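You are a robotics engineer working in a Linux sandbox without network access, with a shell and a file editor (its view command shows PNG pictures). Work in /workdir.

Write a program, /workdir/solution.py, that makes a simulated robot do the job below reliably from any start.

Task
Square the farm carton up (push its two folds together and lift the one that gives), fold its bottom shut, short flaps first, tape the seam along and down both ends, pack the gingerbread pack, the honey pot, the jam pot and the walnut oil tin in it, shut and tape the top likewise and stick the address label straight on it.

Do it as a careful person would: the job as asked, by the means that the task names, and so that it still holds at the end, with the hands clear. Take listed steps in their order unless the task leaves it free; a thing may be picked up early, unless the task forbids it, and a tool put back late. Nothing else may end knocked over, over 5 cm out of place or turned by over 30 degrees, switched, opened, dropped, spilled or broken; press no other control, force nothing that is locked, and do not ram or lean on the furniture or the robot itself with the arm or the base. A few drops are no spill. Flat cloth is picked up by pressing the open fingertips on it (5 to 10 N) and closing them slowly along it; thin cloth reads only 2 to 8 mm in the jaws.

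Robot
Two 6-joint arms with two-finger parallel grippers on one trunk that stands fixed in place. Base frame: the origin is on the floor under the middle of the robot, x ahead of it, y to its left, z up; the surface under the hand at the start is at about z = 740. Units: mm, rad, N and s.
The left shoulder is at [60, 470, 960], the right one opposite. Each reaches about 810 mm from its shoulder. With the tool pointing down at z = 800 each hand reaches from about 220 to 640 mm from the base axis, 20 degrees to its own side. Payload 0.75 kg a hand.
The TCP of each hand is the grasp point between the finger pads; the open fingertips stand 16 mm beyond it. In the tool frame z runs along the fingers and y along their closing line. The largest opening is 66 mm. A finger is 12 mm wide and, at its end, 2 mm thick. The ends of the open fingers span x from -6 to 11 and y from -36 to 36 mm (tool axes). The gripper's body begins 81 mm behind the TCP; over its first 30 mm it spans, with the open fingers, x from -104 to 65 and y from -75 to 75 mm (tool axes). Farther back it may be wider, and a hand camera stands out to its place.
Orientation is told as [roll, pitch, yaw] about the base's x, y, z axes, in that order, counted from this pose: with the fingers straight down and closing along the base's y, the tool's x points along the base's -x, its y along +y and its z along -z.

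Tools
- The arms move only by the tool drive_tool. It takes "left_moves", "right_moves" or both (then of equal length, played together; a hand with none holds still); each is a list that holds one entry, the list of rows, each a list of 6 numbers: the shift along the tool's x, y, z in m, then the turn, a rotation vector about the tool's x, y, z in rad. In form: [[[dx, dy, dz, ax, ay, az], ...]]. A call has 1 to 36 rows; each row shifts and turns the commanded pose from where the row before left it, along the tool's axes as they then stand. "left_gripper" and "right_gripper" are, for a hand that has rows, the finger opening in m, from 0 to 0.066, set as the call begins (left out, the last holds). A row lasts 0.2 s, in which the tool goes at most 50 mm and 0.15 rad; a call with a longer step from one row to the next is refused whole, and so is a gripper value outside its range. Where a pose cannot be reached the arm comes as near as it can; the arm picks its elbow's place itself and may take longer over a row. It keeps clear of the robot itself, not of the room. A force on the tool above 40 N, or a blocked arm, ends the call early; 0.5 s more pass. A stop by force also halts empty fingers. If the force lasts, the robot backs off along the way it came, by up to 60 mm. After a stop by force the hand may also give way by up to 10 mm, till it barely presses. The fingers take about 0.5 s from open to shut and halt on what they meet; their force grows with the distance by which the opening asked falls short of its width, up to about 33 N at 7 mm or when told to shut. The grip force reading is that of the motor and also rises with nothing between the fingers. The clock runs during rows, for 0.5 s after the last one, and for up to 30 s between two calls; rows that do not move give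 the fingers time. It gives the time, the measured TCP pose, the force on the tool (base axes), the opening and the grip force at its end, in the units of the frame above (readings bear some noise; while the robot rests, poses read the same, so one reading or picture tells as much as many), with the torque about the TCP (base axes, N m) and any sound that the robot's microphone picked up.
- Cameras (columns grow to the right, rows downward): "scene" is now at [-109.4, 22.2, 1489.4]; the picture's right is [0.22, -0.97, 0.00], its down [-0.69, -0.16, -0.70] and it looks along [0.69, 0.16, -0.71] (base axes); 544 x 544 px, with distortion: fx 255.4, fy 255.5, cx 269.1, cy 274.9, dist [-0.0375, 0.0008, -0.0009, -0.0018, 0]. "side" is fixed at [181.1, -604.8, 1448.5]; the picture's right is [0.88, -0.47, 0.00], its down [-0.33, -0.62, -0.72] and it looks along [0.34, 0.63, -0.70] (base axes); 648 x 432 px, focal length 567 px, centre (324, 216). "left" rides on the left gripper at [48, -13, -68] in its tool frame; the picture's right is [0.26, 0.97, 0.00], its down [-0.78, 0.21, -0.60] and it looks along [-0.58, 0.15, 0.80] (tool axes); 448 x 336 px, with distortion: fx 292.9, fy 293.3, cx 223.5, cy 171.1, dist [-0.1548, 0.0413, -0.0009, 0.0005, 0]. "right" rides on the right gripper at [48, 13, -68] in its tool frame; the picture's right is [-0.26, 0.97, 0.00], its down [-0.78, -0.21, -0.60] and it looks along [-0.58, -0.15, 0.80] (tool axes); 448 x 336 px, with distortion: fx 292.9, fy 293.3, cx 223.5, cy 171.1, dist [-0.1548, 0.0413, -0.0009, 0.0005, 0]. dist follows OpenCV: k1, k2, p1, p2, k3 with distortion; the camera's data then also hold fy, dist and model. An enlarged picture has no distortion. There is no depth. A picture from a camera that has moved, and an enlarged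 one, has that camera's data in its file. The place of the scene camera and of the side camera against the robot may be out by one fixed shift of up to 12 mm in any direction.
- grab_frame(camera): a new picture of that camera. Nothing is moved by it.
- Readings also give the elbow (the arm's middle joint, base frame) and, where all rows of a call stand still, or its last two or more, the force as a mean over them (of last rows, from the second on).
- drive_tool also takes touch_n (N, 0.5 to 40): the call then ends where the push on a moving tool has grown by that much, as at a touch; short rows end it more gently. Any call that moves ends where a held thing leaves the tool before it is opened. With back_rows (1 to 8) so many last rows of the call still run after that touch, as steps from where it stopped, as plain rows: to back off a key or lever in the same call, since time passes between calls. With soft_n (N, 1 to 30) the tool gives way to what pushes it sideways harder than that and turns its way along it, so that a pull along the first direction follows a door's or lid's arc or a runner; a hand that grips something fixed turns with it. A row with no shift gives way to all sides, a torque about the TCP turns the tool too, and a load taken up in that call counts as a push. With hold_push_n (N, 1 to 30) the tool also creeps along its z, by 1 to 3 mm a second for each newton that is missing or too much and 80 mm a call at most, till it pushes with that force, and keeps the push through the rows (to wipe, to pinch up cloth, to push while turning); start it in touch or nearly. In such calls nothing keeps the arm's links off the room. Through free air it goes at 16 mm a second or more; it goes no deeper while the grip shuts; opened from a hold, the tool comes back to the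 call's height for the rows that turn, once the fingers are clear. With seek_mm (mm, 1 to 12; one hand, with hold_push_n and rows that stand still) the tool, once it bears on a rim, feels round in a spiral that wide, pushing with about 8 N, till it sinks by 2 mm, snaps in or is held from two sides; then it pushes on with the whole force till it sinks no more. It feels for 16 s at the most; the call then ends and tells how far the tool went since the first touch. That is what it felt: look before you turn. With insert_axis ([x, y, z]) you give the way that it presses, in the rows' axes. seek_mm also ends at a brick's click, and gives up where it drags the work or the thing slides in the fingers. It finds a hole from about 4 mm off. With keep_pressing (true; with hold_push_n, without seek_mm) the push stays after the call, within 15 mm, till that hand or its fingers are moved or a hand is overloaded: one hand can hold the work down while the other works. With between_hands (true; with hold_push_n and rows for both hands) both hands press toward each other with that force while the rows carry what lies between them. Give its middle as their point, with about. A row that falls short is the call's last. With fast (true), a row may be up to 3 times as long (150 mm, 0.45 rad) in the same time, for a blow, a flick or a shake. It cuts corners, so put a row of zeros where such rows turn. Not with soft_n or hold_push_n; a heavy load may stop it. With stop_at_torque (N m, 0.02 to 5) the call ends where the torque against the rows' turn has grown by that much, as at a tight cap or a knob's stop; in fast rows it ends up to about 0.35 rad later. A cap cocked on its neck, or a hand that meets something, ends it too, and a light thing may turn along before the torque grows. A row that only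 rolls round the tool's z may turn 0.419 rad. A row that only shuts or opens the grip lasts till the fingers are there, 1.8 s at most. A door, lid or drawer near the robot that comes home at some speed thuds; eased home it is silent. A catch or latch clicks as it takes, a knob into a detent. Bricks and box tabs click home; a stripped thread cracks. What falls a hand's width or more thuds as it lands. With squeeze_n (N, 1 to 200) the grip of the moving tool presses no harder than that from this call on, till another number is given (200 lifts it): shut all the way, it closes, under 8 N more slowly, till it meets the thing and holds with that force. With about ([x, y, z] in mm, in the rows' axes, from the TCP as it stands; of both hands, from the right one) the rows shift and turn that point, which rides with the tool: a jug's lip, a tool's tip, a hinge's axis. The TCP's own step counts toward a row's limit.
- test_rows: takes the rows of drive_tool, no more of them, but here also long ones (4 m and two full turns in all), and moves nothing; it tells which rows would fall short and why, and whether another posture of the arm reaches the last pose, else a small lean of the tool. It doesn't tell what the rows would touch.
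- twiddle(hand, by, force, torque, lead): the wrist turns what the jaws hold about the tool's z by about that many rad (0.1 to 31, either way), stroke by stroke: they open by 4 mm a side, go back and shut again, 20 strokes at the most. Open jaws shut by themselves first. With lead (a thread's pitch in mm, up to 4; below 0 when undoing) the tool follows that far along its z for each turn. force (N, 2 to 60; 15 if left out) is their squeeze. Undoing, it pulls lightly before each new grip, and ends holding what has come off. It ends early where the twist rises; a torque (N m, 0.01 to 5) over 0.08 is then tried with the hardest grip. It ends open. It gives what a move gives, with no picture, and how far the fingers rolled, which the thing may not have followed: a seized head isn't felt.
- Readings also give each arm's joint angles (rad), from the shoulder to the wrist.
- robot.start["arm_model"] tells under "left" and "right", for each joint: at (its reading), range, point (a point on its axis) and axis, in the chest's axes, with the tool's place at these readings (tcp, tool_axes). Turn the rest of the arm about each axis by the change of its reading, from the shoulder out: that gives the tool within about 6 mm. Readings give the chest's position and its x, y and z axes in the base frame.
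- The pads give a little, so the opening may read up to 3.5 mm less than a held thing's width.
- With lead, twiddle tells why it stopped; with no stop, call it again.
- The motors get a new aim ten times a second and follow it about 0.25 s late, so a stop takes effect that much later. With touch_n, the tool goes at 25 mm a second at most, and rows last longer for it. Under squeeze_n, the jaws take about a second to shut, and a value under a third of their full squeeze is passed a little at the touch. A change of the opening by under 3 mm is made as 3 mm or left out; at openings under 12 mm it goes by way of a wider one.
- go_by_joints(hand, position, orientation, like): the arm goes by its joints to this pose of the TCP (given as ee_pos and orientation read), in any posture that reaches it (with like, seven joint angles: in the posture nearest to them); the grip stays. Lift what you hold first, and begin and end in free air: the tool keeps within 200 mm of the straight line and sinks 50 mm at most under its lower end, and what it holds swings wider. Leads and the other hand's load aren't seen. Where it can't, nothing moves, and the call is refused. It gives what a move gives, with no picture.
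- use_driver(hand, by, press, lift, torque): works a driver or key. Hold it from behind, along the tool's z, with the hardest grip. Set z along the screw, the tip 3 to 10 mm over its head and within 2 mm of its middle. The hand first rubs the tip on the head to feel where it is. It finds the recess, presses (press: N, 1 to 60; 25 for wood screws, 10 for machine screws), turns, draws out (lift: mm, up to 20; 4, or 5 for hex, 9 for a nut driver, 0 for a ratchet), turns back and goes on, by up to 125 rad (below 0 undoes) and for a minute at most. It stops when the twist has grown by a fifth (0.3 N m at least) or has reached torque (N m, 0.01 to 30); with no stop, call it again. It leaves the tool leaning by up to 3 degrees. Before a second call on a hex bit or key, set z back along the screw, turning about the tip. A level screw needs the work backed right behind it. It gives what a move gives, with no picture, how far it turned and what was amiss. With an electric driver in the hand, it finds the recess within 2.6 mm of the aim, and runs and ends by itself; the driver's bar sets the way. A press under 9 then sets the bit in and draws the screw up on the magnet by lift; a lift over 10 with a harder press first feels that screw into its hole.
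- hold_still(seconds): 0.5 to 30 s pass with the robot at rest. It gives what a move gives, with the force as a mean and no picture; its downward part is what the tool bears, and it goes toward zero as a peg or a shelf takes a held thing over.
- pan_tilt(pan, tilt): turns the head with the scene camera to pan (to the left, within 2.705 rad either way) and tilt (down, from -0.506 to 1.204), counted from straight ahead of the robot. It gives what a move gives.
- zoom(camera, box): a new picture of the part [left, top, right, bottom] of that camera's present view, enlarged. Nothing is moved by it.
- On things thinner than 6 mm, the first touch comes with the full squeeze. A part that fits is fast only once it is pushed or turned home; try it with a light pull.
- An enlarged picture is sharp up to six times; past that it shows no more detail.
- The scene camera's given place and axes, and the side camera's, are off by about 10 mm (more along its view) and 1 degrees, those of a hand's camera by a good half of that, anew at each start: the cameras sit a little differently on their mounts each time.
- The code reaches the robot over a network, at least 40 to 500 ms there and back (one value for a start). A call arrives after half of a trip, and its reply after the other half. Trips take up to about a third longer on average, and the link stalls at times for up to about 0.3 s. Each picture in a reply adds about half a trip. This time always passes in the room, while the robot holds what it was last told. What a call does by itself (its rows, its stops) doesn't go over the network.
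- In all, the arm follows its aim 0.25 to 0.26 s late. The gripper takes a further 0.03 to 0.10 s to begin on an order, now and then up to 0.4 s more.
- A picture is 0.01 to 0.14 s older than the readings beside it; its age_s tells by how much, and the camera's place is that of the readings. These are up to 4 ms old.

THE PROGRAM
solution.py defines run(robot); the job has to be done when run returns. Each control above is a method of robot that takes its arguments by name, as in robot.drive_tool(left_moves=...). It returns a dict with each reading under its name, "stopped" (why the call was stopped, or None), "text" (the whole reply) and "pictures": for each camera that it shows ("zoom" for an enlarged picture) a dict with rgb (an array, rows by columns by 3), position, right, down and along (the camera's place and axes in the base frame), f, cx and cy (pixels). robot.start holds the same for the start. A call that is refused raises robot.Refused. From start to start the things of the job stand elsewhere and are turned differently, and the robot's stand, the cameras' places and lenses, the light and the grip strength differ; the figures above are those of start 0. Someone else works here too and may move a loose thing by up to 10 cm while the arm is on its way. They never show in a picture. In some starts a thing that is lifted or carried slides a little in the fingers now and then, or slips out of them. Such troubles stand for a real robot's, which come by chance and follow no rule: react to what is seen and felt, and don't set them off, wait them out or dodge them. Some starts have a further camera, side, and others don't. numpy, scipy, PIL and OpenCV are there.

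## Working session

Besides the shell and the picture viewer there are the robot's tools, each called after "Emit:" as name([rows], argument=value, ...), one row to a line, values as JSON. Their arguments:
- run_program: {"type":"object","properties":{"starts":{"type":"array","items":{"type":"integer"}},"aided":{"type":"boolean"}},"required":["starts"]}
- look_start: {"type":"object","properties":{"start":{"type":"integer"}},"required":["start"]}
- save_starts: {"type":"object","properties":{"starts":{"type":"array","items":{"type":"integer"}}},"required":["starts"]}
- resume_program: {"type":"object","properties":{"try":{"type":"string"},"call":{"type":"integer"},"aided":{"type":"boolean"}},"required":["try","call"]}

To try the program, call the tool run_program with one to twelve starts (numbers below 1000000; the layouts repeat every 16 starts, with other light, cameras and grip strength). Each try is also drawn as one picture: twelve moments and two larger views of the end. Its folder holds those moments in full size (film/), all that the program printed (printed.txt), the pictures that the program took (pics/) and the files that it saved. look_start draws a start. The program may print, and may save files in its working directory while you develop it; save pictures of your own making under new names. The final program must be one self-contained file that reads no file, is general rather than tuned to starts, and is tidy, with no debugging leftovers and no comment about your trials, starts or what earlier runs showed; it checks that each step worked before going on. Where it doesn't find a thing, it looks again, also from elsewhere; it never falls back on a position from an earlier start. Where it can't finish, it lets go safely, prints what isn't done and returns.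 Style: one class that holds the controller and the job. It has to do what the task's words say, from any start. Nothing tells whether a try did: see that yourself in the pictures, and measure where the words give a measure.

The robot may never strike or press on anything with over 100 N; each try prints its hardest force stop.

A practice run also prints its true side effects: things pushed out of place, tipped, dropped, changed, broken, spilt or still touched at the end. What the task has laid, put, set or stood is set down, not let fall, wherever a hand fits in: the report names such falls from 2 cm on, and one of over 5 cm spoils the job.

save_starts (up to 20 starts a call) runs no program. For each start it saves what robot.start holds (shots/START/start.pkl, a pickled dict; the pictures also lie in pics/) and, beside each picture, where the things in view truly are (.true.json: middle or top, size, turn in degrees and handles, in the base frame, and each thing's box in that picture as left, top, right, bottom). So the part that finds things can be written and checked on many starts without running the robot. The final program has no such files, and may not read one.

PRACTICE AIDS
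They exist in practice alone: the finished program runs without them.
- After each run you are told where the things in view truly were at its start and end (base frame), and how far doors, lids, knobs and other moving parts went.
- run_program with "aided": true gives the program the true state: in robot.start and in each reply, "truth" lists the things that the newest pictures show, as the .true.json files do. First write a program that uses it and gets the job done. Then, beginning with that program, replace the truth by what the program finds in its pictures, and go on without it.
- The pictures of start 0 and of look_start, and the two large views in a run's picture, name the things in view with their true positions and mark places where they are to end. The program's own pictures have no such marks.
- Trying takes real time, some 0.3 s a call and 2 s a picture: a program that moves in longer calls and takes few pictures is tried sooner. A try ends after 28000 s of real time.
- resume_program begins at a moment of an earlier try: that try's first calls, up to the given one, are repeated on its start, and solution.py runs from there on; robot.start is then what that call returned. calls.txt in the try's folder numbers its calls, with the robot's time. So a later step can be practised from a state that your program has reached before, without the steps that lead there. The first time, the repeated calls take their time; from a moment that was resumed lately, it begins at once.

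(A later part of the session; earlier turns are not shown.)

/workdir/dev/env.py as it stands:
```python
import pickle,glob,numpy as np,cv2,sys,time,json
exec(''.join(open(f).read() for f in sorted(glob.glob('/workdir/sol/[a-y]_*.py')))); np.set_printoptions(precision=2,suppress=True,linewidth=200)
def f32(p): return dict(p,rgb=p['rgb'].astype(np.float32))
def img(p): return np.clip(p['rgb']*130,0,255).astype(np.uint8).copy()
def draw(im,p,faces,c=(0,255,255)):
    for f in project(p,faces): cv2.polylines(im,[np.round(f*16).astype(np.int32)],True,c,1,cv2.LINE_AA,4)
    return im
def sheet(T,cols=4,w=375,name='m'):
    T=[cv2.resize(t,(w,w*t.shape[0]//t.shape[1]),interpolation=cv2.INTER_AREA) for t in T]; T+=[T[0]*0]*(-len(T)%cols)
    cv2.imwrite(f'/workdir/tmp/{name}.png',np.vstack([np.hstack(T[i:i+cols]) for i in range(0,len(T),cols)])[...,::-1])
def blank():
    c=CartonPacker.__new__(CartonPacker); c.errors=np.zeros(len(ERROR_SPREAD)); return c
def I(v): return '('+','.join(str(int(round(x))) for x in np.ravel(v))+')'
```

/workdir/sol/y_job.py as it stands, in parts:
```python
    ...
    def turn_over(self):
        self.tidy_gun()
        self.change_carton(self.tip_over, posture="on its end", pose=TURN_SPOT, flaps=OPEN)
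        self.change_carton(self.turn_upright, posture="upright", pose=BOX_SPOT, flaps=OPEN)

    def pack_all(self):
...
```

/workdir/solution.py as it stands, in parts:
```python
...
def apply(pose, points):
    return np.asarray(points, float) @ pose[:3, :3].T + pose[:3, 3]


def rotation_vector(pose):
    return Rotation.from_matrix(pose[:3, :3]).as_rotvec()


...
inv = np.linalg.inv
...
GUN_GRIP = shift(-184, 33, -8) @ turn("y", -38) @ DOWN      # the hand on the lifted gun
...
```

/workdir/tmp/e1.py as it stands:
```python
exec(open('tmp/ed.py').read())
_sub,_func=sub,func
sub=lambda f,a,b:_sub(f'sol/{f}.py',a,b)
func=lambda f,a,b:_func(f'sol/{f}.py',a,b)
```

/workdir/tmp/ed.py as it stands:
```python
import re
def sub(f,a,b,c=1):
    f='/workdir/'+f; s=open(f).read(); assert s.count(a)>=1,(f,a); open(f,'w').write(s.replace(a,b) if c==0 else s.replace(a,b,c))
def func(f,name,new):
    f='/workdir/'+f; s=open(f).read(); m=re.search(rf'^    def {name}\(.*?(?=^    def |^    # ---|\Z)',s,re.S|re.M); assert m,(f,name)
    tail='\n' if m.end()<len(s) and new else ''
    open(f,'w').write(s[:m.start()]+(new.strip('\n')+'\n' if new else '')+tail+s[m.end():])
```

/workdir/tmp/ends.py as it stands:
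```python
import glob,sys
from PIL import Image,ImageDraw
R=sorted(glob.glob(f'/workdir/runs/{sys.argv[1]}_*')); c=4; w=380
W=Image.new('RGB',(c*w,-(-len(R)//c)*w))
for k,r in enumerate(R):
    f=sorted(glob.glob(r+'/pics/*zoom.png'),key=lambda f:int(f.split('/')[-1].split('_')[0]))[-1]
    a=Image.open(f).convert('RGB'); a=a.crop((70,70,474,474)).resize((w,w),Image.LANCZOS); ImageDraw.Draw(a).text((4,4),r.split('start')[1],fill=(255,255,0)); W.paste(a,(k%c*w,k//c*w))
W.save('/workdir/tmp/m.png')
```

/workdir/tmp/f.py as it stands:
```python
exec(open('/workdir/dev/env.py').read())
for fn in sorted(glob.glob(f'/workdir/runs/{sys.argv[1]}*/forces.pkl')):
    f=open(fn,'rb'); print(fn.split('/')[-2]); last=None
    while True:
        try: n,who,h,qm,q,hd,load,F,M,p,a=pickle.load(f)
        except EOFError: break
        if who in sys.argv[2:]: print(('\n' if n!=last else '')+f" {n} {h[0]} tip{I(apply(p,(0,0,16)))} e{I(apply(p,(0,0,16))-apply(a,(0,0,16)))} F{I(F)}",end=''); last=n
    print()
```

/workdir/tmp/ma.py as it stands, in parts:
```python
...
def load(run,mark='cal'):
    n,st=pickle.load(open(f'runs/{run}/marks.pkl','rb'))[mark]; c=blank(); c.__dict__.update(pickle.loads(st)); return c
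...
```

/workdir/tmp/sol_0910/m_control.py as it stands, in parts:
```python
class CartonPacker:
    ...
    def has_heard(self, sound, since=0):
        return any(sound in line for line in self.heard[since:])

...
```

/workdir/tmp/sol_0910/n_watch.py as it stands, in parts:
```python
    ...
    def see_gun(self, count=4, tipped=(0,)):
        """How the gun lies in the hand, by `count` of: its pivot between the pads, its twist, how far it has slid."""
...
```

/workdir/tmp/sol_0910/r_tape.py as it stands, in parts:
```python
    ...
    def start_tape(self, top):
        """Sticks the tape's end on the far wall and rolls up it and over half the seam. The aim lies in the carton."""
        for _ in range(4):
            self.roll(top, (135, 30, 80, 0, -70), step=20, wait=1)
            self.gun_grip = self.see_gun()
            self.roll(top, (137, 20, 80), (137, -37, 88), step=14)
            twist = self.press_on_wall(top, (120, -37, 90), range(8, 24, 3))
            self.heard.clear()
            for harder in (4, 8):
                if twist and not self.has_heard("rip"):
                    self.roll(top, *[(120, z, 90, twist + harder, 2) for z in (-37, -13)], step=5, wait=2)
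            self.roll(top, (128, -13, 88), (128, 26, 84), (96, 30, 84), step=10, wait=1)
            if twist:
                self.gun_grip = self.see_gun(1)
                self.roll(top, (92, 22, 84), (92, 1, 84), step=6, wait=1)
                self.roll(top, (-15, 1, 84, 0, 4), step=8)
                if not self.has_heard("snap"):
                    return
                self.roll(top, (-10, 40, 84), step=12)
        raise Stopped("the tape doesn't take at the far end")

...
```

Emit:
run_program(starts=[96,97,98,99,100,101,102,103], aided=true)

```text
start 96: the program ran to its end; ended at 951 s after 546 calls; force stops 0; side effects: none; picture: runs/157_start96/film.png
truly, at the start (base frame, mm): farm carton middle [375.0, 26.0, 742.0], turned -11.0 degrees; gingerbread pack middle [371.0, 338.0, 761.0], turned 119.0 degrees; farm carton inside top [365.0, -22.0, 823.0], turned -11.0 degrees; honey pot middle [317.0, -243.0, 769.0], turned 121.0 degrees; jam pot middle [632.0, -264.0, 769.0], turned -9.0 degrees; walnut oil tin middle [270.0, 254.0, 774.0], turned -99.0 degrees; address label middle [544.0, 269.0, 815.0], turned -104.0 degrees; farm carton front bottom flap middle [356.0, -68.0, 742.0], turned to 0.0 degrees (shut 90.0, open 0.0); farm carton left bottom flap middle [327.0, -58.0, 748.0], turned to 0.0 degrees (shut 90.0, open 0.0); farm carton back bottom flap middle [513.0, -100.0, 751.0], turned to 0.0 degrees (shut 90.0, open 0.0); farm carton left wall middle [346.0, 32.0, 748.0], turned to 2.0 degrees (shut 90.0, open 0.0); farm carton left top flap middle [364.0, 123.0, 748.0], turned to 0.0 degrees (shut 90.0, open 0.0); farm carton back wall middle [532.0, -5.0, 751.0], turned to 178.0 degrees (shut 90.0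, open 0.0); farm carton front top flap middle [394.0, 121.0, 742.0], turned to 0.0 degrees (shut 90.0, open 0.0); red tape gun middle [453.0, -437.0, 769.0], turned 4.0 degrees; farm carton back top flap middle [551.0, 89.0, 751.0], turned to 0.0 degrees (shut 90.0, open 0.0)
truly, at the end (base frame, mm): farm carton middle [341.0, -94.0, 797.0], turned 171.0 degrees; gingerbread pack middle [412.0, -24.0, 768.0], turned 81.0 degrees; farm carton inside top [353.0, -13.0, 748.0], turned 171.0 degrees; honey pot middle [356.0, 17.0, 772.0], turned 143.0 degrees; jam pot middle [348.0, -43.0, 772.0], turned -123.0 degrees; walnut oil tin middle [289.0, -4.0, 782.0], turned 171.0 degrees; address label middle [357.0, 27.0, 855.0], turned -99.0 degrees; red tape gun middle [463.0, -441.0, 769.0], turned 1.0 degrees
truly, parts that move: farm carton front bottom flap turns from 90 (shut) to 0 (open) degrees: 0 at the start, -9 to 90.3 on the way, 90 at the end; farm carton left bottom flap turns from 90 (shut) to 0 (open) degrees: 0 at the start, 0 to 115.2 on the way, 89.7 at the end; farm carton back bottom flap turns from 90 (shut) to 0 (open) degrees: 0 at the start, -10.4 to 90.3 on the way, 90 at the end; farm carton left wall turns from 90 (shut) to 0 (open) degrees: 2 at the start, 2 to 133.2 on the way, 88.1 at the end; farm carton left top flap turns from 90 (shut) to 0 (open) degrees: 0 at the start, 0 to 112.4 on the way, 90 at the end; farm carton back wall turns from 90 (shut) to 0 (open) degrees: 178 at the start, 46.8 to 178 on the way, 91.9 at the end; farm carton front top flap turns from 90 (shut) to 0 (open) degrees: 0 at the start, -99.5 to 90.3 on the way, 90 at the end; farm carton back top flap turns from 90 (shut) to 0 (open) degrees: 0 at the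 start, -97.2 to 90.3 on the way, 90.3 at the end
== cal 60   pry 141 169 (397,-16,1) 8.8 True (10)
== squared 178 == folded 243  R(-126,-8,-46)== taped 313 299:snap
== over 340 == packed 416  R(-123,-3,-38)== taped2 497 483:snap  plan (-15, 30, 0)  label (3,2) -0.6  label (2,2) -0.4 == label 544
      ('(341,-94,797)', 171.0, 90)

start 97: the program ran to its end; ended at 1010 s after 527 calls; force stops 0; side effects: none; picture: runs/157_start97/film.png
truly, at the start (base frame, mm): farm carton middle [450.0, -90.0, 742.0], turned -90.0 degrees; gingerbread pack middle [327.0, 157.0, 761.0], turned 119.0 degrees; farm carton inside top [400.0, -90.0, 823.0], turned -90.0 degrees; honey pot middle [379.0, -433.0, 769.0], turned -105.0 degrees; jam pot middle [498.0, -404.0, 769.0], turned 65.0 degrees; walnut oil tin middle [377.0, 294.0, 774.0], turned -36.0 degrees; address label middle [548.0, 150.0, 815.0], turned -90.0 degrees; farm carton back bottom flap middle [354.0, -250.0, 751.0], turned to 0.0 degrees (shut 90.0, open 0.0); farm carton back wall middle [450.0, -250.0, 751.0], turned to 178.0 degrees (shut 90.0, open 0.0); farm carton left bottom flap middle [358.0, -60.0, 748.0], turned to 0.0 degrees (shut 90.0, open 0.0); farm carton front bottom flap middle [354.0, -90.0, 742.0], turned to 0.0 degrees (shut 90.0, open 0.0); farm carton left wall middle [450.0, -60.0, 748.0], turned to 2.0 degrees (shut 90.0, open 0.0); farm carton back top flap middle [546.0, -250.0, 751.0], turned to 0.0 degrees (shut 90.0, open 0.0); label feeder middle [581.0, 150.0, 777.0], turned -90.0 degrees; farm carton left top flap middle [542.0, -60.0, 748.0], turned to 0.0 degrees (shut 90.0, open 0.0); farm carton front top flap middle [546.0, -90.0, 742.0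], turned to 0.0 degrees (shut 90.0, open 0.0)
truly, at the end (base frame, mm): farm carton middle [343.0, -88.0, 797.0], turned 172.0 degrees; gingerbread pack middle [412.0, -13.0, 768.0], turned -100.0 degrees; farm carton inside top [354.0, -7.0, 748.0], turned 172.0 degrees; honey pot middle [355.0, 21.0, 772.0], turned -96.0 degrees; jam pot middle [348.0, -38.0, 772.0], turned 73.0 degrees; walnut oil tin middle [289.0, 2.0, 782.0], turned -8.0 degrees; address label middle [357.0, 29.0, 855.0], turned -98.0 degrees; red tape gun middle [473.0, -562.0, 769.0], turned 4.0 degrees
truly, parts that move: farm carton back bottom flap turns from 90 (shut) to 0 (open) degrees: 0 at the start, -10.1 to 90.3 on the way, 90 at the end; farm carton back wall turns from 90 (shut) to 0 (open) degrees: 178 at the start, 47.9 to 178 on the way, 91.3 at the end; farm carton left bottom flap turns from 90 (shut) to 0 (open) degrees: 0 at the start, -0.1 to 115.3 on the way, 89.7 at the end; farm carton front bottom flap turns from 90 (shut) to 0 (open) degrees: 0 at the start, -9.4 to 90.3 on the way, 90 at the end; farm carton left wall turns from 90 (shut) to 0 (open) degrees: 2 at the start, 2 to 132.1 on the way, 88.7 at the end; farm carton back top flap turns from 90 (shut) to 0 (open) degrees: 0 at the start, -97.9 to 90.3 on the way, 90.3 at the end; farm carton left top flap turns from 90 (shut) to 0 (open) degrees: 0 at the start, 0 to 111.2 on the way, 90 at the end; farm carton front top flap turns from 90 (shut) to 0 (open) degrees: 0 at the start, -97.4 to 90.3 on the way, 90 at the end
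== cal 60   pry 119 148 (388,-56,5) 8.8 True (11)
== squared 157 == folded 222  R(-120,-8,-42)== taped 294 280:snap
== over 321 == packed 397  R(-115,2,-33)== taped2 478 464:snap  plan (-15, 30, 0)  label (5,0) -0.3  label (3,0) -0.2 == label 525
      ('(343,-88,797)', 172.0, 90)

start 98: the program ran to its end; ended at 1039 s after 557 calls; force stops 0; side effects: none; picture: runs/157_start98/film.png
truly, at the start (base frame, mm): farm carton middle [449.0, 17.0, 742.0], turned -93.0 degrees; gingerbread pack middle [274.0, 55.0, 761.0], turned 98.0 degrees; farm carton inside top [400.0, 20.0, 823.0], turned -93.0 degrees; honey pot middle [322.0, -289.0, 769.0], turned -107.0 degrees; jam pot middle [443.0, -315.0, 769.0], turned -101.0 degrees; walnut oil tin middle [444.0, 340.0, 774.0], turned 4.0 degrees; address label middle [554.0, 194.0, 815.0], turned -92.0 degrees; farm carton back bottom flap middle [345.0, -137.0, 751.0], turned to 0.0 degrees (shut 90.0, open 0.0); farm carton back wall middle [441.0, -142.0, 751.0], turned to 178.0 degrees (shut 90.0, open 0.0); farm carton front bottom flap middle [353.0, 22.0, 742.0], turned to 0.0 degrees (shut 90.0, open 0.0); farm carton left bottom flap middle [358.0, 52.0, 748.0], turned to 0.0 degrees (shut 90.0, open 0.0); farm carton back top flap middle [537.0, -147.0, 751.0], turned to 0.0 degrees (shut 90.0, open 0.0); farm carton left wall middle [451.0, 47.0, 748.0], turned to 2.0 degrees (shut 90.0, open 0.0); farm carton front top flap middle [545.0, 12.0, 742.0], turned to 0.0 degrees (shut 90.0, open 0.0); farm carton left top flap middle [543.0, 43.0, 748.0], turned to 0.0 degrees (shut 90.0, open 0.0); label feeder middle [587.0, 193.0, 777.0], turned -92.0 degrees
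truly, at the end (base frame, mm): farm carton middle [354.0, -84.0, 797.0], turned 172.0 degrees; gingerbread pack middle [424.0, -9.0, 768.0], turned 81.0 degrees; farm carton inside top [365.0, -3.0, 748.0], turned 172.0 degrees; honey pot middle [368.0, 25.0, 772.0], turned -90.0 degrees; jam pot middle [359.0, -36.0, 772.0], turned -84.0 degrees; walnut oil tin middle [301.0, 6.0, 782.0], turned -6.0 degrees; address label middle [365.0, 34.0, 855.0], turned -98.0 degrees; red tape gun middle [501.0, -454.0, 769.0], turned -3.0 degrees
truly, parts that move: farm carton back bottom flap turns from 90 (shut) to 0 (open) degrees: 0 at the start, -10.1 to 90.3 on the way, 90 at the end; farm carton back wall turns from 90 (shut) to 0 (open) degrees: 178 at the start, 46.7 to 178 on the way, 91.2 at the end; farm carton front bottom flap turns from 90 (shut) to 0 (open) degrees: 0 at the start, -9 to 90.3 on the way, 90 at the end; farm carton left bottom flap turns from 90 (shut) to 0 (open) degrees: 0 at the start, 0 to 115.7 on the way, 89.7 at the end; farm carton back top flap turns from 90 (shut) to 0 (open) degrees: 0 at the start, -99.5 to 90.3 on the way, 90.3 at the end; farm carton left wall turns from 90 (shut) to 0 (open) degrees: 2 at the start, 2 to 133.3 on the way, 88.8 at the end; farm carton front top flap turns from 90 (shut) to 0 (open) degrees: 0 at the start, -99.5 to 90.3 on the way, 90 at the end; farm carton left top flap turns from 90 (shut) to 0 (open) degrees: 0 at the start, 0 to 114.1 on the way, 90 at the end
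== cal 60   pry 133 160 (390,-12,5) 8.8 True (10)
== squared 169 == folded 234  R(-126,-9,-44)== taped 306 292:snap
== over 333   #383 run/run/steps/pack_all/pack/pick/pick STOPPED in row 5 (right hand): the held thing left the tool; the commanded pose is now the
  #411 run/run/steps/pack_all/pack/pick/pick STOPPED in row 5 (left hand): the held thing left the tool; the commanded pose is now the 
== packed 431  R(-140,-5,-58)== taped2 508 494:snap  plan (-15, 30, 0)  label (0,-1) -0.4  label (0,0) -0.6 == label 555
      ('(354,-84,797)', 172.0, 90)

start 99: the program ran to its end; ended at 1214 s after 665 calls; force stops 0; side effects: none; picture: runs/157_start99/film.png
truly, at the start (base frame, mm): gingerbread pack middle [309.0, 289.0, 761.0], turned -1.0 degrees; farm carton inside top [437.0, -23.0, 823.0], turned -173.0 degrees; honey pot middle [238.0, -318.0, 769.0], turned 131.0 degrees; jam pot middle [433.0, -260.0, 769.0], turned -171.0 degrees; walnut oil tin middle [292.0, 142.0, 774.0], turned -47.0 degrees; address label middle [483.0, 212.0, 815.0], turned -63.0 degrees; farm carton back top flap middle [297.0, -188.0, 751.0], turned to 0.0 degrees (shut 90.0, open 0.0); farm carton back wall middle [285.0, -92.0, 751.0], turned to 178.0 degrees (shut 90.0, open 0.0); farm carton right top flap middle [266.0, -187.0, 745.0], turned to -0.0 degrees (shut 90.0, open 0.0); farm carton front top flap middle [455.0, -167.0, 742.0], turned to 0.0 degrees (shut 90.0, open 0.0); farm carton back bottom flap middle [273.0, 4.0, 751.0], turned to 0.0 degrees (shut 90.0, open 0.0); farm carton left top flap middle [485.0, -160.0, 748.0], turned to 0.0 degrees (shut 90.0, open 0.0); farm carton left wall middle [473.0, -68.0, 748.0], turned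 to 2.0 degrees (shut 90.0, open 0.0); farm carton front bottom flap middle [431.0, 24.0, 742.0], turned to 0.0 degrees (shut 90.0, open 0.0); farm carton left bottom flap middle [462.0, 24.0, 748.0], turned to 0.0 degrees (shut 90.0, open 0.0); label feeder middle [512.0, 227.0, 777.0], turned -63.0 degrees
truly, at the end (base frame, mm): farm carton middle [345.0, -92.0, 797.0], turned 172.0 degrees; gingerbread pack middle [418.0, -21.0, 768.0], turned -98.0 degrees; farm carton inside top [357.0, -11.0, 748.0], turned 172.0 degrees; honey pot middle [362.0, 21.0, 772.0], turned -177.0 degrees; jam pot middle [354.0, -41.0, 772.0], turned -164.0 degrees; walnut oil tin middle [295.0, -2.0, 782.0], turned -8.0 degrees; address label middle [360.0, 26.0, 855.0], turned -99.0 degrees; red tape gun middle [353.0, -501.0, 769.0], turned -4.0 degrees
truly, parts that move: farm carton back top flap turns from 90 (shut) to 0 (open) degrees: 0 at the start, -97.7 to 90.3 on the way, 90.3 at the end; farm carton back wall turns from 90 (shut) to 0 (open) degrees: 178 at the start, 45 to 178 on the way, 91.1 at the end; farm carton right top flap turns from 90 (shut) to 0 (open) degrees: -0 at the start, -0.1 to 111.3 on the way, 90 at the end; farm carton front top flap turns from 90 (shut) to 0 (open) degrees: 0 at the start, -98.6 to 90.3 on the way, 89.9 at the end; farm carton back bottom flap turns from 90 (shut) to 0 (open) degrees: 0 at the start, -10.1 to 90.3 on the way, 90 at the end; farm carton left top flap turns from 90 (shut) to 0 (open) degrees: 0 at the start, 0 to 112 on the way, 90 at the end; farm carton left wall turns from 90 (shut) to 0 (open) degrees: 2 at the start, 2 to 135 on the way, 88.9 at the end; farm carton front bottom flap turns from 90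 (shut) to 0 (open) degrees: 0 at the start, -9.9 to 90.3 on the way, 90 at the end
== cal 60   pry 175 201 (316,2,4) 8.8 True (15)
   210 s side (354,-55,0) 78 (-1,-1,2,1) 0.999 (-1,-1) 
== squared 210 == folded 275   back_off 350 the tape doesn't take at the far end
 g394(-197,-5)(0,-1) R(-116,-1,-34)== taped 434 309:snap 314:snap 321:snap 333:snap 346:snap 420:snap
== over 461 == packed 537  R(-121,0,-35)== taped2 616 602:snap  plan (-15, 30, 0)  label (1,0) -0.6  label (0,0) -0.4 == label 663
      None

start 100: the program ran to its end; ended at 955 s after 520 calls; force stops 0; side effects: none; picture: runs/157_start100/film.png
truly, at the start (base frame, mm): farm carton middle [353.0, 99.0, 742.0], turned -107.0 degrees; gingerbread pack middle [310.0, 414.0, 761.0], turned 126.0 degrees; farm carton inside top [306.0, 114.0, 823.0], turned -107.0 degrees; honey pot middle [361.0, -263.0, 769.0], turned 77.0 degrees; jam pot middle [251.0, -282.0, 769.0], turned -79.0 degrees; walnut oil tin middle [342.0, 295.0, 774.0], turned 13.0 degrees; address label middle [539.0, 184.0, 815.0], turned -72.0 degrees; farm carton back wall middle [305.0, -53.0, 751.0], turned to 178.0 degrees (shut 90.0, open 0.0); farm carton back top flap middle [397.0, -82.0, 751.0], turned to 0.0 degrees (shut 90.0, open 0.0); farm carton right wall middle [296.0, -82.0, 745.0], turned to 2.0 degrees (shut 90.0, open 0.0); farm carton back bottom flap middle [213.0, -24.0, 751.0], turned to 0.0 degrees (shut 90.0, open 0.0); farm carton front top flap middle [445.0, 70.0, 742.0], turned to 0.0 degrees (shut 90.0, open 0.0); farm carton left wall middle [362.0, 128.0, 748.0], turned to 2.0 degrees (shut 90.0, open 0.0); farm carton left top flap middle [450.0, 100.0, 748.0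], turned to 0.0 degrees (shut 90.0, open 0.0); farm carton front bottom flap middle [261.0, 128.0, 742.0], turned to 0.0 degrees (shut 90.0, open 0.0); farm carton left bottom flap middle [274.0, 156.0, 748.0], turned to 0.0 degrees (shut 90.0, open 0.0)
truly, at the end (base frame, mm): farm carton middle [348.0, -87.0, 797.0], turned 172.0 degrees; gingerbread pack middle [421.0, -15.0, 768.0], turned 82.0 degrees; farm carton inside top [360.0, -6.0, 748.0], turned 172.0 degrees; honey pot middle [363.0, 25.0, 772.0], turned 130.0 degrees; jam pot middle [354.0, -39.0, 772.0], turned -71.0 degrees; walnut oil tin middle [295.0, 4.0, 782.0], turned -8.0 degrees; address label middle [360.0, 35.0, 855.0], turned -99.0 degrees; red tape gun middle [404.0, -435.0, 769.0], turned -2.0 degrees
truly, parts that move: farm carton back wall turns from 90 (shut) to 0 (open) degrees: 178 at the start, 46.2 to 178 on the way, 92.1 at the end; farm carton back top flap turns from 90 (shut) to 0 (open) degrees: 0 at the start, -99.6 to 90.3 on the way, 90.3 at the end; farm carton right wall turns from 90 (shut) to 0 (open) degrees: 2 at the start, 2 to 133.8 on the way, 87.9 at the end; farm carton back bottom flap turns from 90 (shut) to 0 (open) degrees: 0 at the start, -11 to 90.3 on the way, 90 at the end; farm carton front top flap turns from 90 (shut) to 0 (open) degrees: 0 at the start, -99.4 to 90.3 on the way, 89.9 at the end; farm carton left wall turns from 90 (shut) to 0 (open) degrees: 2 at the start, 2 to 133.8 on the way, 87.9 at the end; farm carton left top flap turns from 90 (shut) to 0 (open) degrees: 0 at the start, 0 to 114.3 on the way, 90 at the end; farm carton front bottom flap turns from 90 (shut) to 0 (open) degrees: 0 at the start, -8.9 to 90.3 on the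 way, 90 at the end
== cal 60   pry 115 139 (353,-11,0) 8.8 True (15)
== squared 148 == folded 213  R(-129,-11,-44) g278(-173,-11)(5,-6)  jump 284 tape gun (410,-440,4) (427,-444,-1)
== taped 288 274:snap
== over 315 == packed 391  R(-123,-1,-37)== taped2 471 455:snapr 457:snap  plan (-15, 30, 0)  label (2,3) -1.4  label (0,5) -1.9 == label 518
      ('(348,-87,797)', 172.0, 90)

start 101: the program ran to its end; ended at 951 s after 519 calls; force stops 0; side effects: none; picture: runs/157_start101/film.png
truly, at the start (base frame, mm): farm carton middle [435.0, -48.0, 742.0], turned -94.0 degrees; gingerbread pack middle [317.0, 349.0, 761.0], turned 128.0 degrees; farm carton inside top [385.0, -45.0, 823.0], turned -94.0 degrees; honey pot middle [341.0, -358.0, 769.0], turned 92.0 degrees; jam pot middle [490.0, -348.0, 769.0], turned -120.0 degrees; walnut oil tin middle [268.0, 179.0, 774.0], turned 74.0 degrees; address label middle [469.0, 261.0, 815.0], turned -82.0 degrees; farm carton back bottom flap middle [328.0, -201.0, 751.0], turned to 0.0 degrees (shut 90.0, open 0.0); farm carton front bottom flap middle [338.0, -42.0, 742.0], turned to 0.0 degrees (shut 90.0, open 0.0); farm carton back wall middle [424.0, -208.0, 751.0], turned to 178.0 degrees (shut 90.0, open 0.0); farm carton left bottom flap middle [344.0, -12.0, 748.0], turned to 0.0 degrees (shut 90.0, open 0.0); farm carton left wall middle [436.0, -18.0, 748.0], turned to 2.0 degrees (shut 90.0, open 0.0); farm carton back top flap middle [521.0, -214.0, 751.0], turned to 0.0 degrees (shut 90.0, open 0.0); farm carton front top flap middle [531.0, -54.0, 742.0], turned to 0.0 degrees (shut 90.0, open 0.0); farm carton left top flap middle [529.0, -24.0, 748.0], turned to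 0.0 degrees (shut 90.0, open 0.0); label feeder middle [502.0, 265.0, 777.0], turned -82.0 degrees
truly, at the end (base frame, mm): farm carton middle [339.0, -83.0, 797.0], turned 171.0 degrees; gingerbread pack middle [410.0, -15.0, 768.0], turned 81.0 degrees; farm carton inside top [352.0, -3.0, 748.0], turned 171.0 degrees; honey pot middle [355.0, 26.0, 772.0], turned 99.0 degrees; jam pot middle [346.0, -34.0, 772.0], turned -113.0 degrees; walnut oil tin middle [289.0, 7.0, 782.0], turned -9.0 degrees; address label middle [355.0, 30.0, 855.0], turned -101.0 degrees; red tape gun middle [402.0, -515.0, 769.0], turned 5.0 degrees; label feeder middle [502.0, 265.0, 777.0], turned -82.0 degrees
truly, parts that move: farm carton back bottom flap turns from 90 (shut) to 0 (open) degrees: 0 at the start, -10.7 to 90.3 on the way, 90 at the end; farm carton front bottom flap turns from 90 (shut) to 0 (open) degrees: 0 at the start, -9.3 to 90.3 on the way, 90 at the end; farm carton back wall turns from 90 (shut) to 0 (open) degrees: 178 at the start, 47.4 to 178 on the way, 91.4 at the end; farm carton left bottom flap turns from 90 (shut) to 0 (open) degrees: 0 at the start, 0 to 115.4 on the way, 89.7 at the end; farm carton left wall turns from 90 (shut) to 0 (open) degrees: 2 at the start, 2 to 132.6 on the way, 88.6 at the end; farm carton back top flap turns from 90 (shut) to 0 (open) degrees: 0 at the start, -97.5 to 90.3 on the way, 90.3 at the end; farm carton front top flap turns from 90 (shut) to 0 (open) degrees: 0 at the start, -98.9 to 90.3 on the way, 90 at the end; farm carton left top flap turns from 90 (shut) to 0 (open) degrees: 0 at the start, 0 to 113.7 on the way, 90 at the end
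== cal 60   pry 117 143 (402,-27,-4) 8.8 True (15)
== squared 152 == folded 217  R(-125,-6,-46)== taped 288 274:snap
== over 315 == packed 391  R(-129,-1,-56)== taped2 470 456:snap  plan (-15, 30, 0)  label (1,-3) -2.7  label (0,-3) -2.2 == label 517
      ('(339,-83,797)', 171.0, 90)

start 102: the program ran to its end; ended at 914 s after 514 calls; force stops 0; side effects: none; picture: runs/157_start102/film.png
truly, at the start (base frame, mm): farm carton middle [339.0, 80.0, 742.0], turned -99.0 degrees; gingerbread pack middle [251.0, 327.0, 761.0], turned -13.0 degrees; farm carton inside top [290.0, 88.0, 823.0], turned -99.0 degrees; honey pot middle [218.0, -236.0, 769.0], turned 55.0 degrees; jam pot middle [384.0, -225.0, 769.0], turned -70.0 degrees; walnut oil tin middle [313.0, 449.0, 774.0], turned -149.0 degrees; address label middle [383.0, 306.0, 815.0], turned -75.0 degrees; label feeder middle [414.0, 315.0, 777.0], turned -75.0 degrees; farm carton back wall middle [314.0, -77.0, 751.0], turned to 178.0 degrees (shut 90.0, open 0.0); farm carton back top flap middle [409.0, -93.0, 751.0], turned to 0.0 degrees (shut 90.0, open 0.0); farm carton back bottom flap middle [219.0, -62.0, 751.0], turned to 0.0 degrees (shut 90.0, open 0.0); farm carton left wall middle [344.0, 110.0, 748.0], turned to 2.0 degrees (shut 90.0, open 0.0); farm carton front top flap middle [434.0, 65.0, 742.0], turned to 0.0 degrees (shut 90.0, open 0.0); farm carton left bottom flap middle [252.0, 125.0, 748.0], turned to 0.0 degrees (shut 90.0, open 0.0); farm carton left top flap middle [435.0, 96.0, 748.0], turned to 0.0 degrees (shut 90.0, open 0.0); farm carton front bottom flap middle [244.0, 96.0, 742.0], turned to 0.0 degrees (shut 90.0, open 0.0)
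truly, at the end (base frame, mm): farm carton middle [345.0, -88.0, 797.0], turned 171.0 degrees; gingerbread pack middle [418.0, -18.0, 768.0], turned 81.0 degrees; farm carton inside top [358.0, -7.0, 748.0], turned 171.0 degrees; honey pot middle [361.0, 24.0, 772.0], turned 68.0 degrees; jam pot middle [352.0, -38.0, 772.0], turned -78.0 degrees; walnut oil tin middle [293.0, 2.0, 782.0], turned 169.0 degrees; address label middle [367.0, 29.0, 855.0], turned -99.0 degrees; red tape gun middle [404.0, -383.0, 769.0], turned 7.0 degrees; label feeder middle [416.0, 314.0, 777.0], turned -75.0 degrees
truly, parts that move: farm carton back wall turns from 90 (shut) to 0 (open) degrees: 178 at the start, 47 to 178 on the way, 92.2 at the end; farm carton back top flap turns from 90 (shut) to 0 (open) degrees: 0 at the start, -97.5 to 90.3 on the way, 90.3 at the end; farm carton back bottom flap turns from 90 (shut) to 0 (open) degrees: 0 at the start, -10.2 to 90.3 on the way, 90 at the end; farm carton left wall turns from 90 (shut) to 0 (open) degrees: 2 at the start, 2 to 133 on the way, 87.8 at the end; farm carton front top flap turns from 90 (shut) to 0 (open) degrees: 0 at the start, -99.3 to 90.3 on the way, 90 at the end; farm carton left bottom flap turns from 90 (shut) to 0 (open) degrees: 0 at the start, 0 to 115.6 on the way, 89.7 at the end; farm carton left top flap turns from 90 (shut) to 0 (open) degrees: 0 at the start, 0 to 114.1 on the way, 90 at the end; farm carton front bottom flap turns from 90 (shut) to 0 (open) degrees: 0 at the start, -8.8 to 90.3 on the way, 90 at the end
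== cal 60   pry 115 139 (321,21,-4) 8.8 True (16)
== squared 148 == folded 213  R(-126,-7,-41)== taped 283 269:snap
== over 310 == packed 386  R(-122,6,-38)== taped2 465 451:snap  plan (-15, 52, 0)  label (11,-1) -1.3  label (9,-1) -1.1 == label 512
      ('(345,-88,797)', 171.0, 90)

start 103: the program ran to its end; ended at 912 s after 522 calls; force stops 0; side effects: none; picture: runs/157_start103/film.png
truly, at the start (base frame, mm): farm carton middle [355.0, 1.0, 742.0], turned -98.0 degrees; gingerbread pack middle [386.0, 346.0, 761.0], turned -158.0 degrees; farm carton inside top [306.0, 7.0, 823.0], turned -98.0 degrees; honey pot middle [367.0, -349.0, 769.0], turned 76.0 degrees; jam pot middle [553.0, -354.0, 769.0], turned -130.0 degrees; walnut oil tin middle [630.0, 96.0, 774.0], turned 21.0 degrees; address label middle [470.0, 186.0, 815.0], turned -92.0 degrees; farm carton back wall middle [333.0, -158.0, 751.0], turned to 178.0 degrees (shut 90.0, open 0.0); farm carton left bottom flap middle [268.0, 43.0, 748.0], turned to 0.0 degrees (shut 90.0, open 0.0); farm carton left wall middle [359.0, 30.0, 748.0], turned to 2.0 degrees (shut 90.0, open 0.0); farm carton back bottom flap middle [238.0, -145.0, 751.0], turned to 0.0 degrees (shut 90.0, open 0.0); label feeder middle [503.0, 184.0, 777.0], turned -92.0 degrees; farm carton back top flap middle [429.0, -171.0, 751.0], turned to 0.0 degrees (shut 90.0, open 0.0); farm carton front bottom flap middle [260.0, 14.0, 742.0], turned to 0.0 degrees (shut 90.0, open 0.0); farm carton left top flap middle [451.0, 18.0, 748.0], turned to 0.0 degrees (shut 90.0, open 0.0); farm carton front top flap middle [450.0, -13.0, 742.0], turned to 0.0 degrees (shut 90.0, open 0.0)
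truly, at the end (base frame, mm): farm carton middle [346.0, -83.0, 797.0], turned 172.0 degrees; gingerbread pack middle [418.0, -9.0, 768.0], turned -99.0 degrees; farm carton inside top [358.0, -2.0, 748.0], turned 172.0 degrees; honey pot middle [362.0, 29.0, 772.0], turned 70.0 degrees; jam pot middle [353.0, -33.0, 772.0], turned -123.0 degrees; walnut oil tin middle [294.0, 6.0, 782.0], turned -7.0 degrees; address label middle [361.0, 34.0, 855.0], turned -98.0 degrees; red tape gun middle [429.0, -557.0, 769.0], turned 6.0 degrees
truly, parts that move: farm carton back wall turns from 90 (shut) to 0 (open) degrees: 178 at the start, 45.9 to 178 on the way, 91.5 at the end; farm carton left bottom flap turns from 90 (shut) to 0 (open) degrees: 0 at the start, -0.3 to 115.5 on the way, 89.7 at the end; farm carton left wall turns from 90 (shut) to 0 (open) degrees: 2 at the start, 2 to 134.1 on the way, 88.5 at the end; farm carton back bottom flap turns from 90 (shut) to 0 (open) degrees: 0 at the start, -10.3 to 90.3 on the way, 90 at the end; farm carton back top flap turns from 90 (shut) to 0 (open) degrees: 0 at the start, -96.4 to 90.3 on the way, 90.3 at the end; farm carton front bottom flap turns from 90 (shut) to 0 (open) degrees: 0 at the start, -9.3 to 90.3 on the way, 90 at the end; farm carton left top flap turns from 90 (shut) to 0 (open) degrees: 0 at the start, 0 to 112.8 on the way, 90 at the end; farm carton front top flap turns from 90 (shut) to 0 (open) degrees: 0 at the start, -98.1 to 90.3 on the way, 90.1 at the end
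== cal 60   pry 116 147 (383,-105,-5) 8.8 True (10)
== squared 156 == folded 221  R(-128,-3,-44)== taped 291 277:snap
== over 318 == packed 394  R(-129,-3,-48)== taped2 473 459:snap  plan (-15, 30, 0)  label (3,0) -0.6  label (1,0) -0.3 == label 520
      ('(346,-83,797)', 172.0, 90)
```

```bash
cd /workdir && python tmp/ends.py 157; python tmp/f.py 157_start99 start_tape press_on_wall | sed -n 1,42p | cut -c1-130
```

```text
157_start99

 303 r tip(475,-137,1138) e(-2,1,1) F(-11,-6,-11)
 305 r tip(516,-77,1075) e(0,-2,-3) F(-12,-5,-6)
 306 r tip(511,-77,1075) e(4,-5,-3) F(18,5,-2)
 307 r tip(511,-75,1100) e(4,-4,-1) F(2,-2,-11)
 308 r tip(511,-76,1103) e(5,-5,1) F(1,-2,-10)
 309 r tip(464,-64,1145) e(0,1,-2) F(15,9,2)
 311 r tip(457,-63,1129) e(-3,1,13) F(12,8,7)
 312 r tip(356,-41,1130) e(1,-1,13) F(10,7,7)
 313 r tip(359,-48,1163) e(-1,-4,8) F(-8,-8,-12)
 314 r tip(476,-141,1146) e(0,-2,0) F(-12,-4,-11)
 316 r tip(515,-76,1084) e(-1,-1,0) F(-6,-3,-5)
 317 r tip(507,-72,1081) e(0,-1,-2) F(20,8,0)
 318 r tip(507,-73,1081) e(0,-2,-2) F(17,7,-2)
 319 r tip(508,-75,1082) e(2,-4,-1) F(10,3,-6)
 320 r tip(512,-76,1109) e(6,-5,2) F(-10,-10,-10)
 321 r tip(464,-63,1150) e(0,1,-3) F(16,10,4)
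 323 r tip(458,-61,1124) e(-1,2,1) F(13,8,2)
 324 r tip(355,-38,1130) e(-1,0,7) F(10,9,4)
 325 r tip(360,-45,1161) e(1,-2,-1) F(-9,-7,-11)
 326 r tip(474,-138,1153) e(-1,0,1) F(-12,-6,-12)
 328 r tip(516,-74,1087) e(-1,0,0) F(-5,-3,-5)
 329 r tip(505,-68,1084) e(-2,2,-1) F(18,9,-1)
 330 r tip(507,-71,1083) e(0,-1,-2) F(20,10,0)
 331 r tip(508,-73,1084) e(1,-3,-1) F(7,2,-7)
 332 r tip(513,-75,1110) e(6,-5,1) F(-12,-10,-12)
 333 r tip(463,-63,1153) e(0,0,-2) F(14,8,1)
 335 r tip(459,-60,1125) e(0,2,0) F(14,11,3)
 336 r tip(355,-37,1130) e(0,0,5) F(10,9,4)
 337 r tip(361,-44,1163) e(2,-3,-1) F(-9,-8,-13)
 338 r tip(473,-138,1155) e(-1,-2,0) F(-12,-5,-12)
 340 r tip(516,-75,1089) e(-1,-2,1) F(-6,-2,-4)
 341 r tip(504,-68,1085) e(-3,2,-1) F(11,6,-3)
 342 r tip(504,-69,1085) e(-3,1,-2) F(5,1,-7)
 343 r tip(506,-72,1086) e(-1,-2,-1) F(10,2,-6)
 344 r tip(508,-74,1085) e(1,-4,-2) F(3,-2,-10)
 345 r tip(512,-75,1110) e(5,-5,-1) F(-8,-9,-10)
 346 r tip(464,-63,1155) e(1,0,-1) F(16,10,4)
 348 r tip(459,-60,1128) e(-1,2,0) F(15,10,2)
 349 r tip(355,-38,1131) e(0,-2,4) F(10,10,4)
 350 r tip(359,-43,1166) e(0,-2,0) F(-9,-8,-12)
```

View /workdir/tmp/m.png

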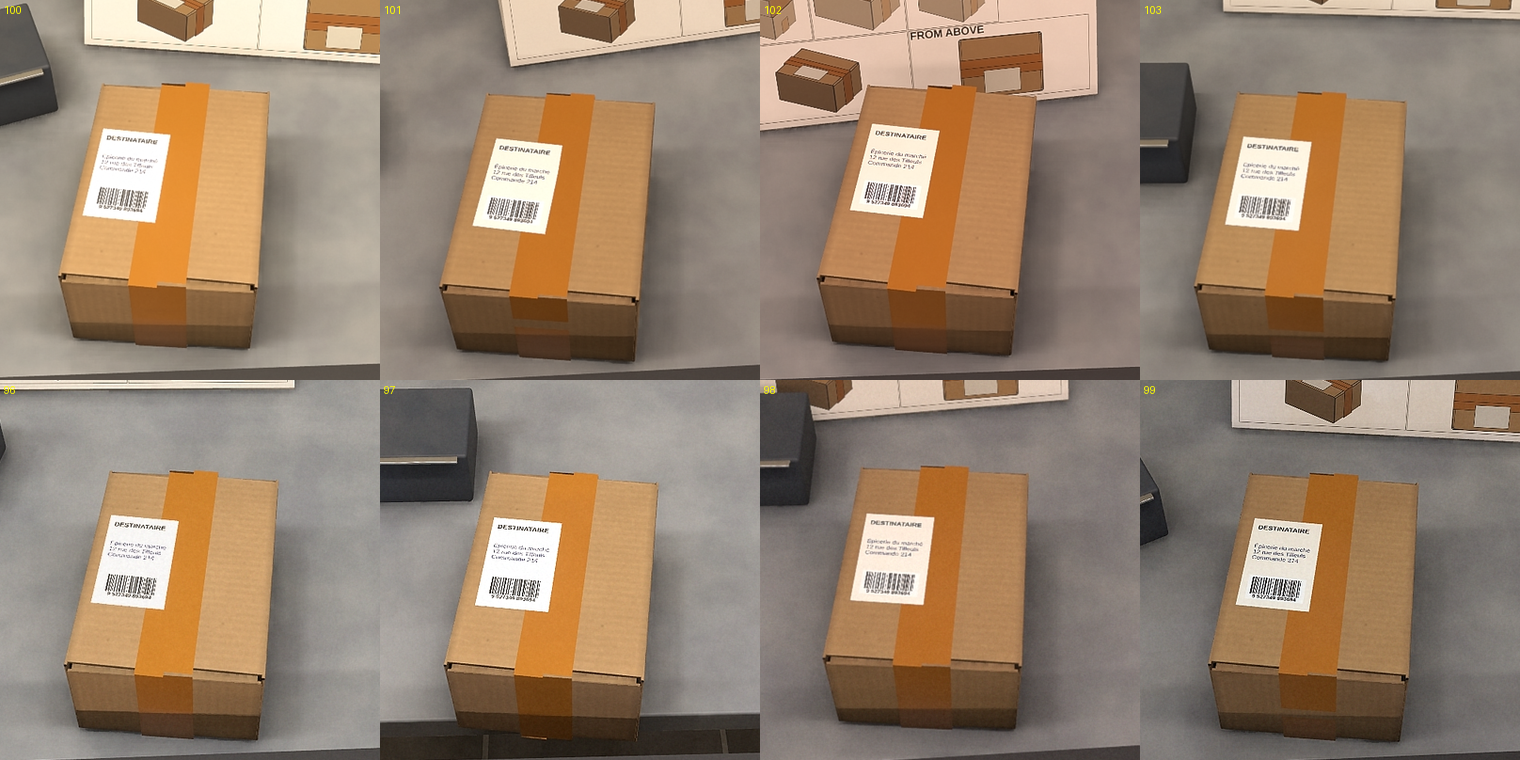

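```bash
cd /workdir && grep -o "== taped2\? [0-9]* .*snap[r ]*" runs/1[3-5]*/printed.txt | awk '{n=gsub(/snap/,"snap"); if(n>1) print}' | cut -c6-150; grep -c "" /dev/null; grep -o "== taped2\? " runs/1[3-5]*/printed.txt | wc -l; python - <<'E'
import pickle,glob,numpy as np,sys
sys.path.insert(0,'/workdir')
import solution as S
from solution import *
def I(v): return '('+','.join(str(int(round(x))) for x in np.ravel(v))+')'
for f in sorted(glob.glob('runs/157_start99/snap_[23]*_gun.pkl'))+sorted(glob.glob('runs/157_start99/snap_4[01]*_gun.pkl')):
    tag,p,seen,off,extra,hands,things,e=pickle.load(open(f,'rb')); g=extra[1]
    t=seen.get('red tape gun'); 
    G=hands['right'][0]@inv(g)
    print(f[-12:-8],I(g[:3,3]),I(np.degrees(rotation_vector(inv(GUN_GRIP)@g))),'roller',I(G[:3,3]),'true centre in gun frame',t and I(apply(inv(G),np.array(t['centre'])+(*off,0))), 'w',hands['right'][1])
E
```

```text
139_start43/printed.txt:== taped2 487 442:r 446:snapr 447:rr 449:snap 452:r 453:rr 456:r 457:rr 460:rr 470:r 471:r 473:snap  
139_start44/printed.txt:== taped 357 263:r 264:r 267:r 268:rr 271:rr 272:r 280:snapr 281:r 283:snap 323:r 324:r 327:r 328:rr 331:rrr 340:r 341:r 
141_start52/printed.txt:== taped2 667 517:snapr 519:snap 583:snapr 585:snap 653:snap  
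146_start65/printed.txt:== taped 293 254:rsnap 279:snap
148_start92/printed.txt:== taped2 510 494:snapr 496:snap  
157_start100/printed.txt:== taped2 471 455:snapr 457:snap  
157_start99/printed.txt:== taped 434 309:snap 314:snap 321:snap 333:snap 346:snap 420:snap
0
55
_301 (-182,33,-11) (0,1,-2) roller (502,-555,864) true centre in gun frame (-137,51,-1) w 21.8
_304 (-191,33,-9) (0,3,-1) roller (469,-164,953) true centre in gun frame (-145,51,-1) w 21.8
_310 (-191,33,-9) (0,-2,-1) roller (448,-69,960) true centre in gun frame (-144,55,-1) w 22.0
_315 (-198,33,-10) (0,-1,-3) roller (465,-161,955) true centre in gun frame (-151,56,-3) w 22.0
_322 (-198,33,-10) (0,-2,-3) roller (446,-81,959) true centre in gun frame (-151,57,-3) w 22.1
_327 (-201,33,-11) (0,-3,-4) roller (467,-159,960) true centre in gun frame (-152,58,-4) w 22.1
_334 (-201,33,-11) (0,-3,-4) roller (446,-84,960) true centre in gun frame (-152,58,-5) w 22.1
_339 (-202,33,-12) (0,-3,-7) roller (459,-158,960) true centre in gun frame (-156,61,-5) w 22.1
_347 (-202,33,-12) (0,-2,-7) roller (446,-88,962) true centre in gun frame (-153,60,-3) w 21.7
_355 (-189,33,-12) (0,-3,2) roller (517,-544,887) true centre in gun frame (-138,52,1) w 21.7
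_391 (-183,33,-12) (0,2,-2) roller (517,-543,866) true centre in gun frame (-138,52,-1) w 21.8
_394 (-197,33,-5) (0,0,-1) roller (473,-148,946) true centre in gun frame (-144,51,0) w 21.7
_399 (-197,33,-5) (0,-1,-1) roller (444,-74,959) true centre in gun frame (-142,53,0) w 21.8
_412 (-197,33,-5) (0,0,4) roller (219,-36,966) true centre in gun frame (-143,47,-2) w 21.8
_417 (-197,33,-5) (0,2,5) roller (237,-35,898) true centre in gun frame (-142,47,-1) w 21.8
```

```bash
cd /workdir && python - <<'E'
exec(open('tmp/e1.py').read())
sub('r_tape','''The aim lies in the carton."""
        for _ in range(4):''','''The aim lies in the carton."""
        for _ in range(2):''')
sub('r_tape','''            if twist:
                self.gun_grip = self.see_gun(1)''','''            if twist and not self.has_heard("snap"):
                self.gun_grip = self.see_gun(1)''')
sub('r_tape','''BOX_SPOT
        for _ in range(4):''','''BOX_SPOT
        for _ in range(5):''')
E
for n in 8 15; do dev/b $n -r | tail -2 | cut -c1-200; done
```

```text
dry ok
dry ok
```

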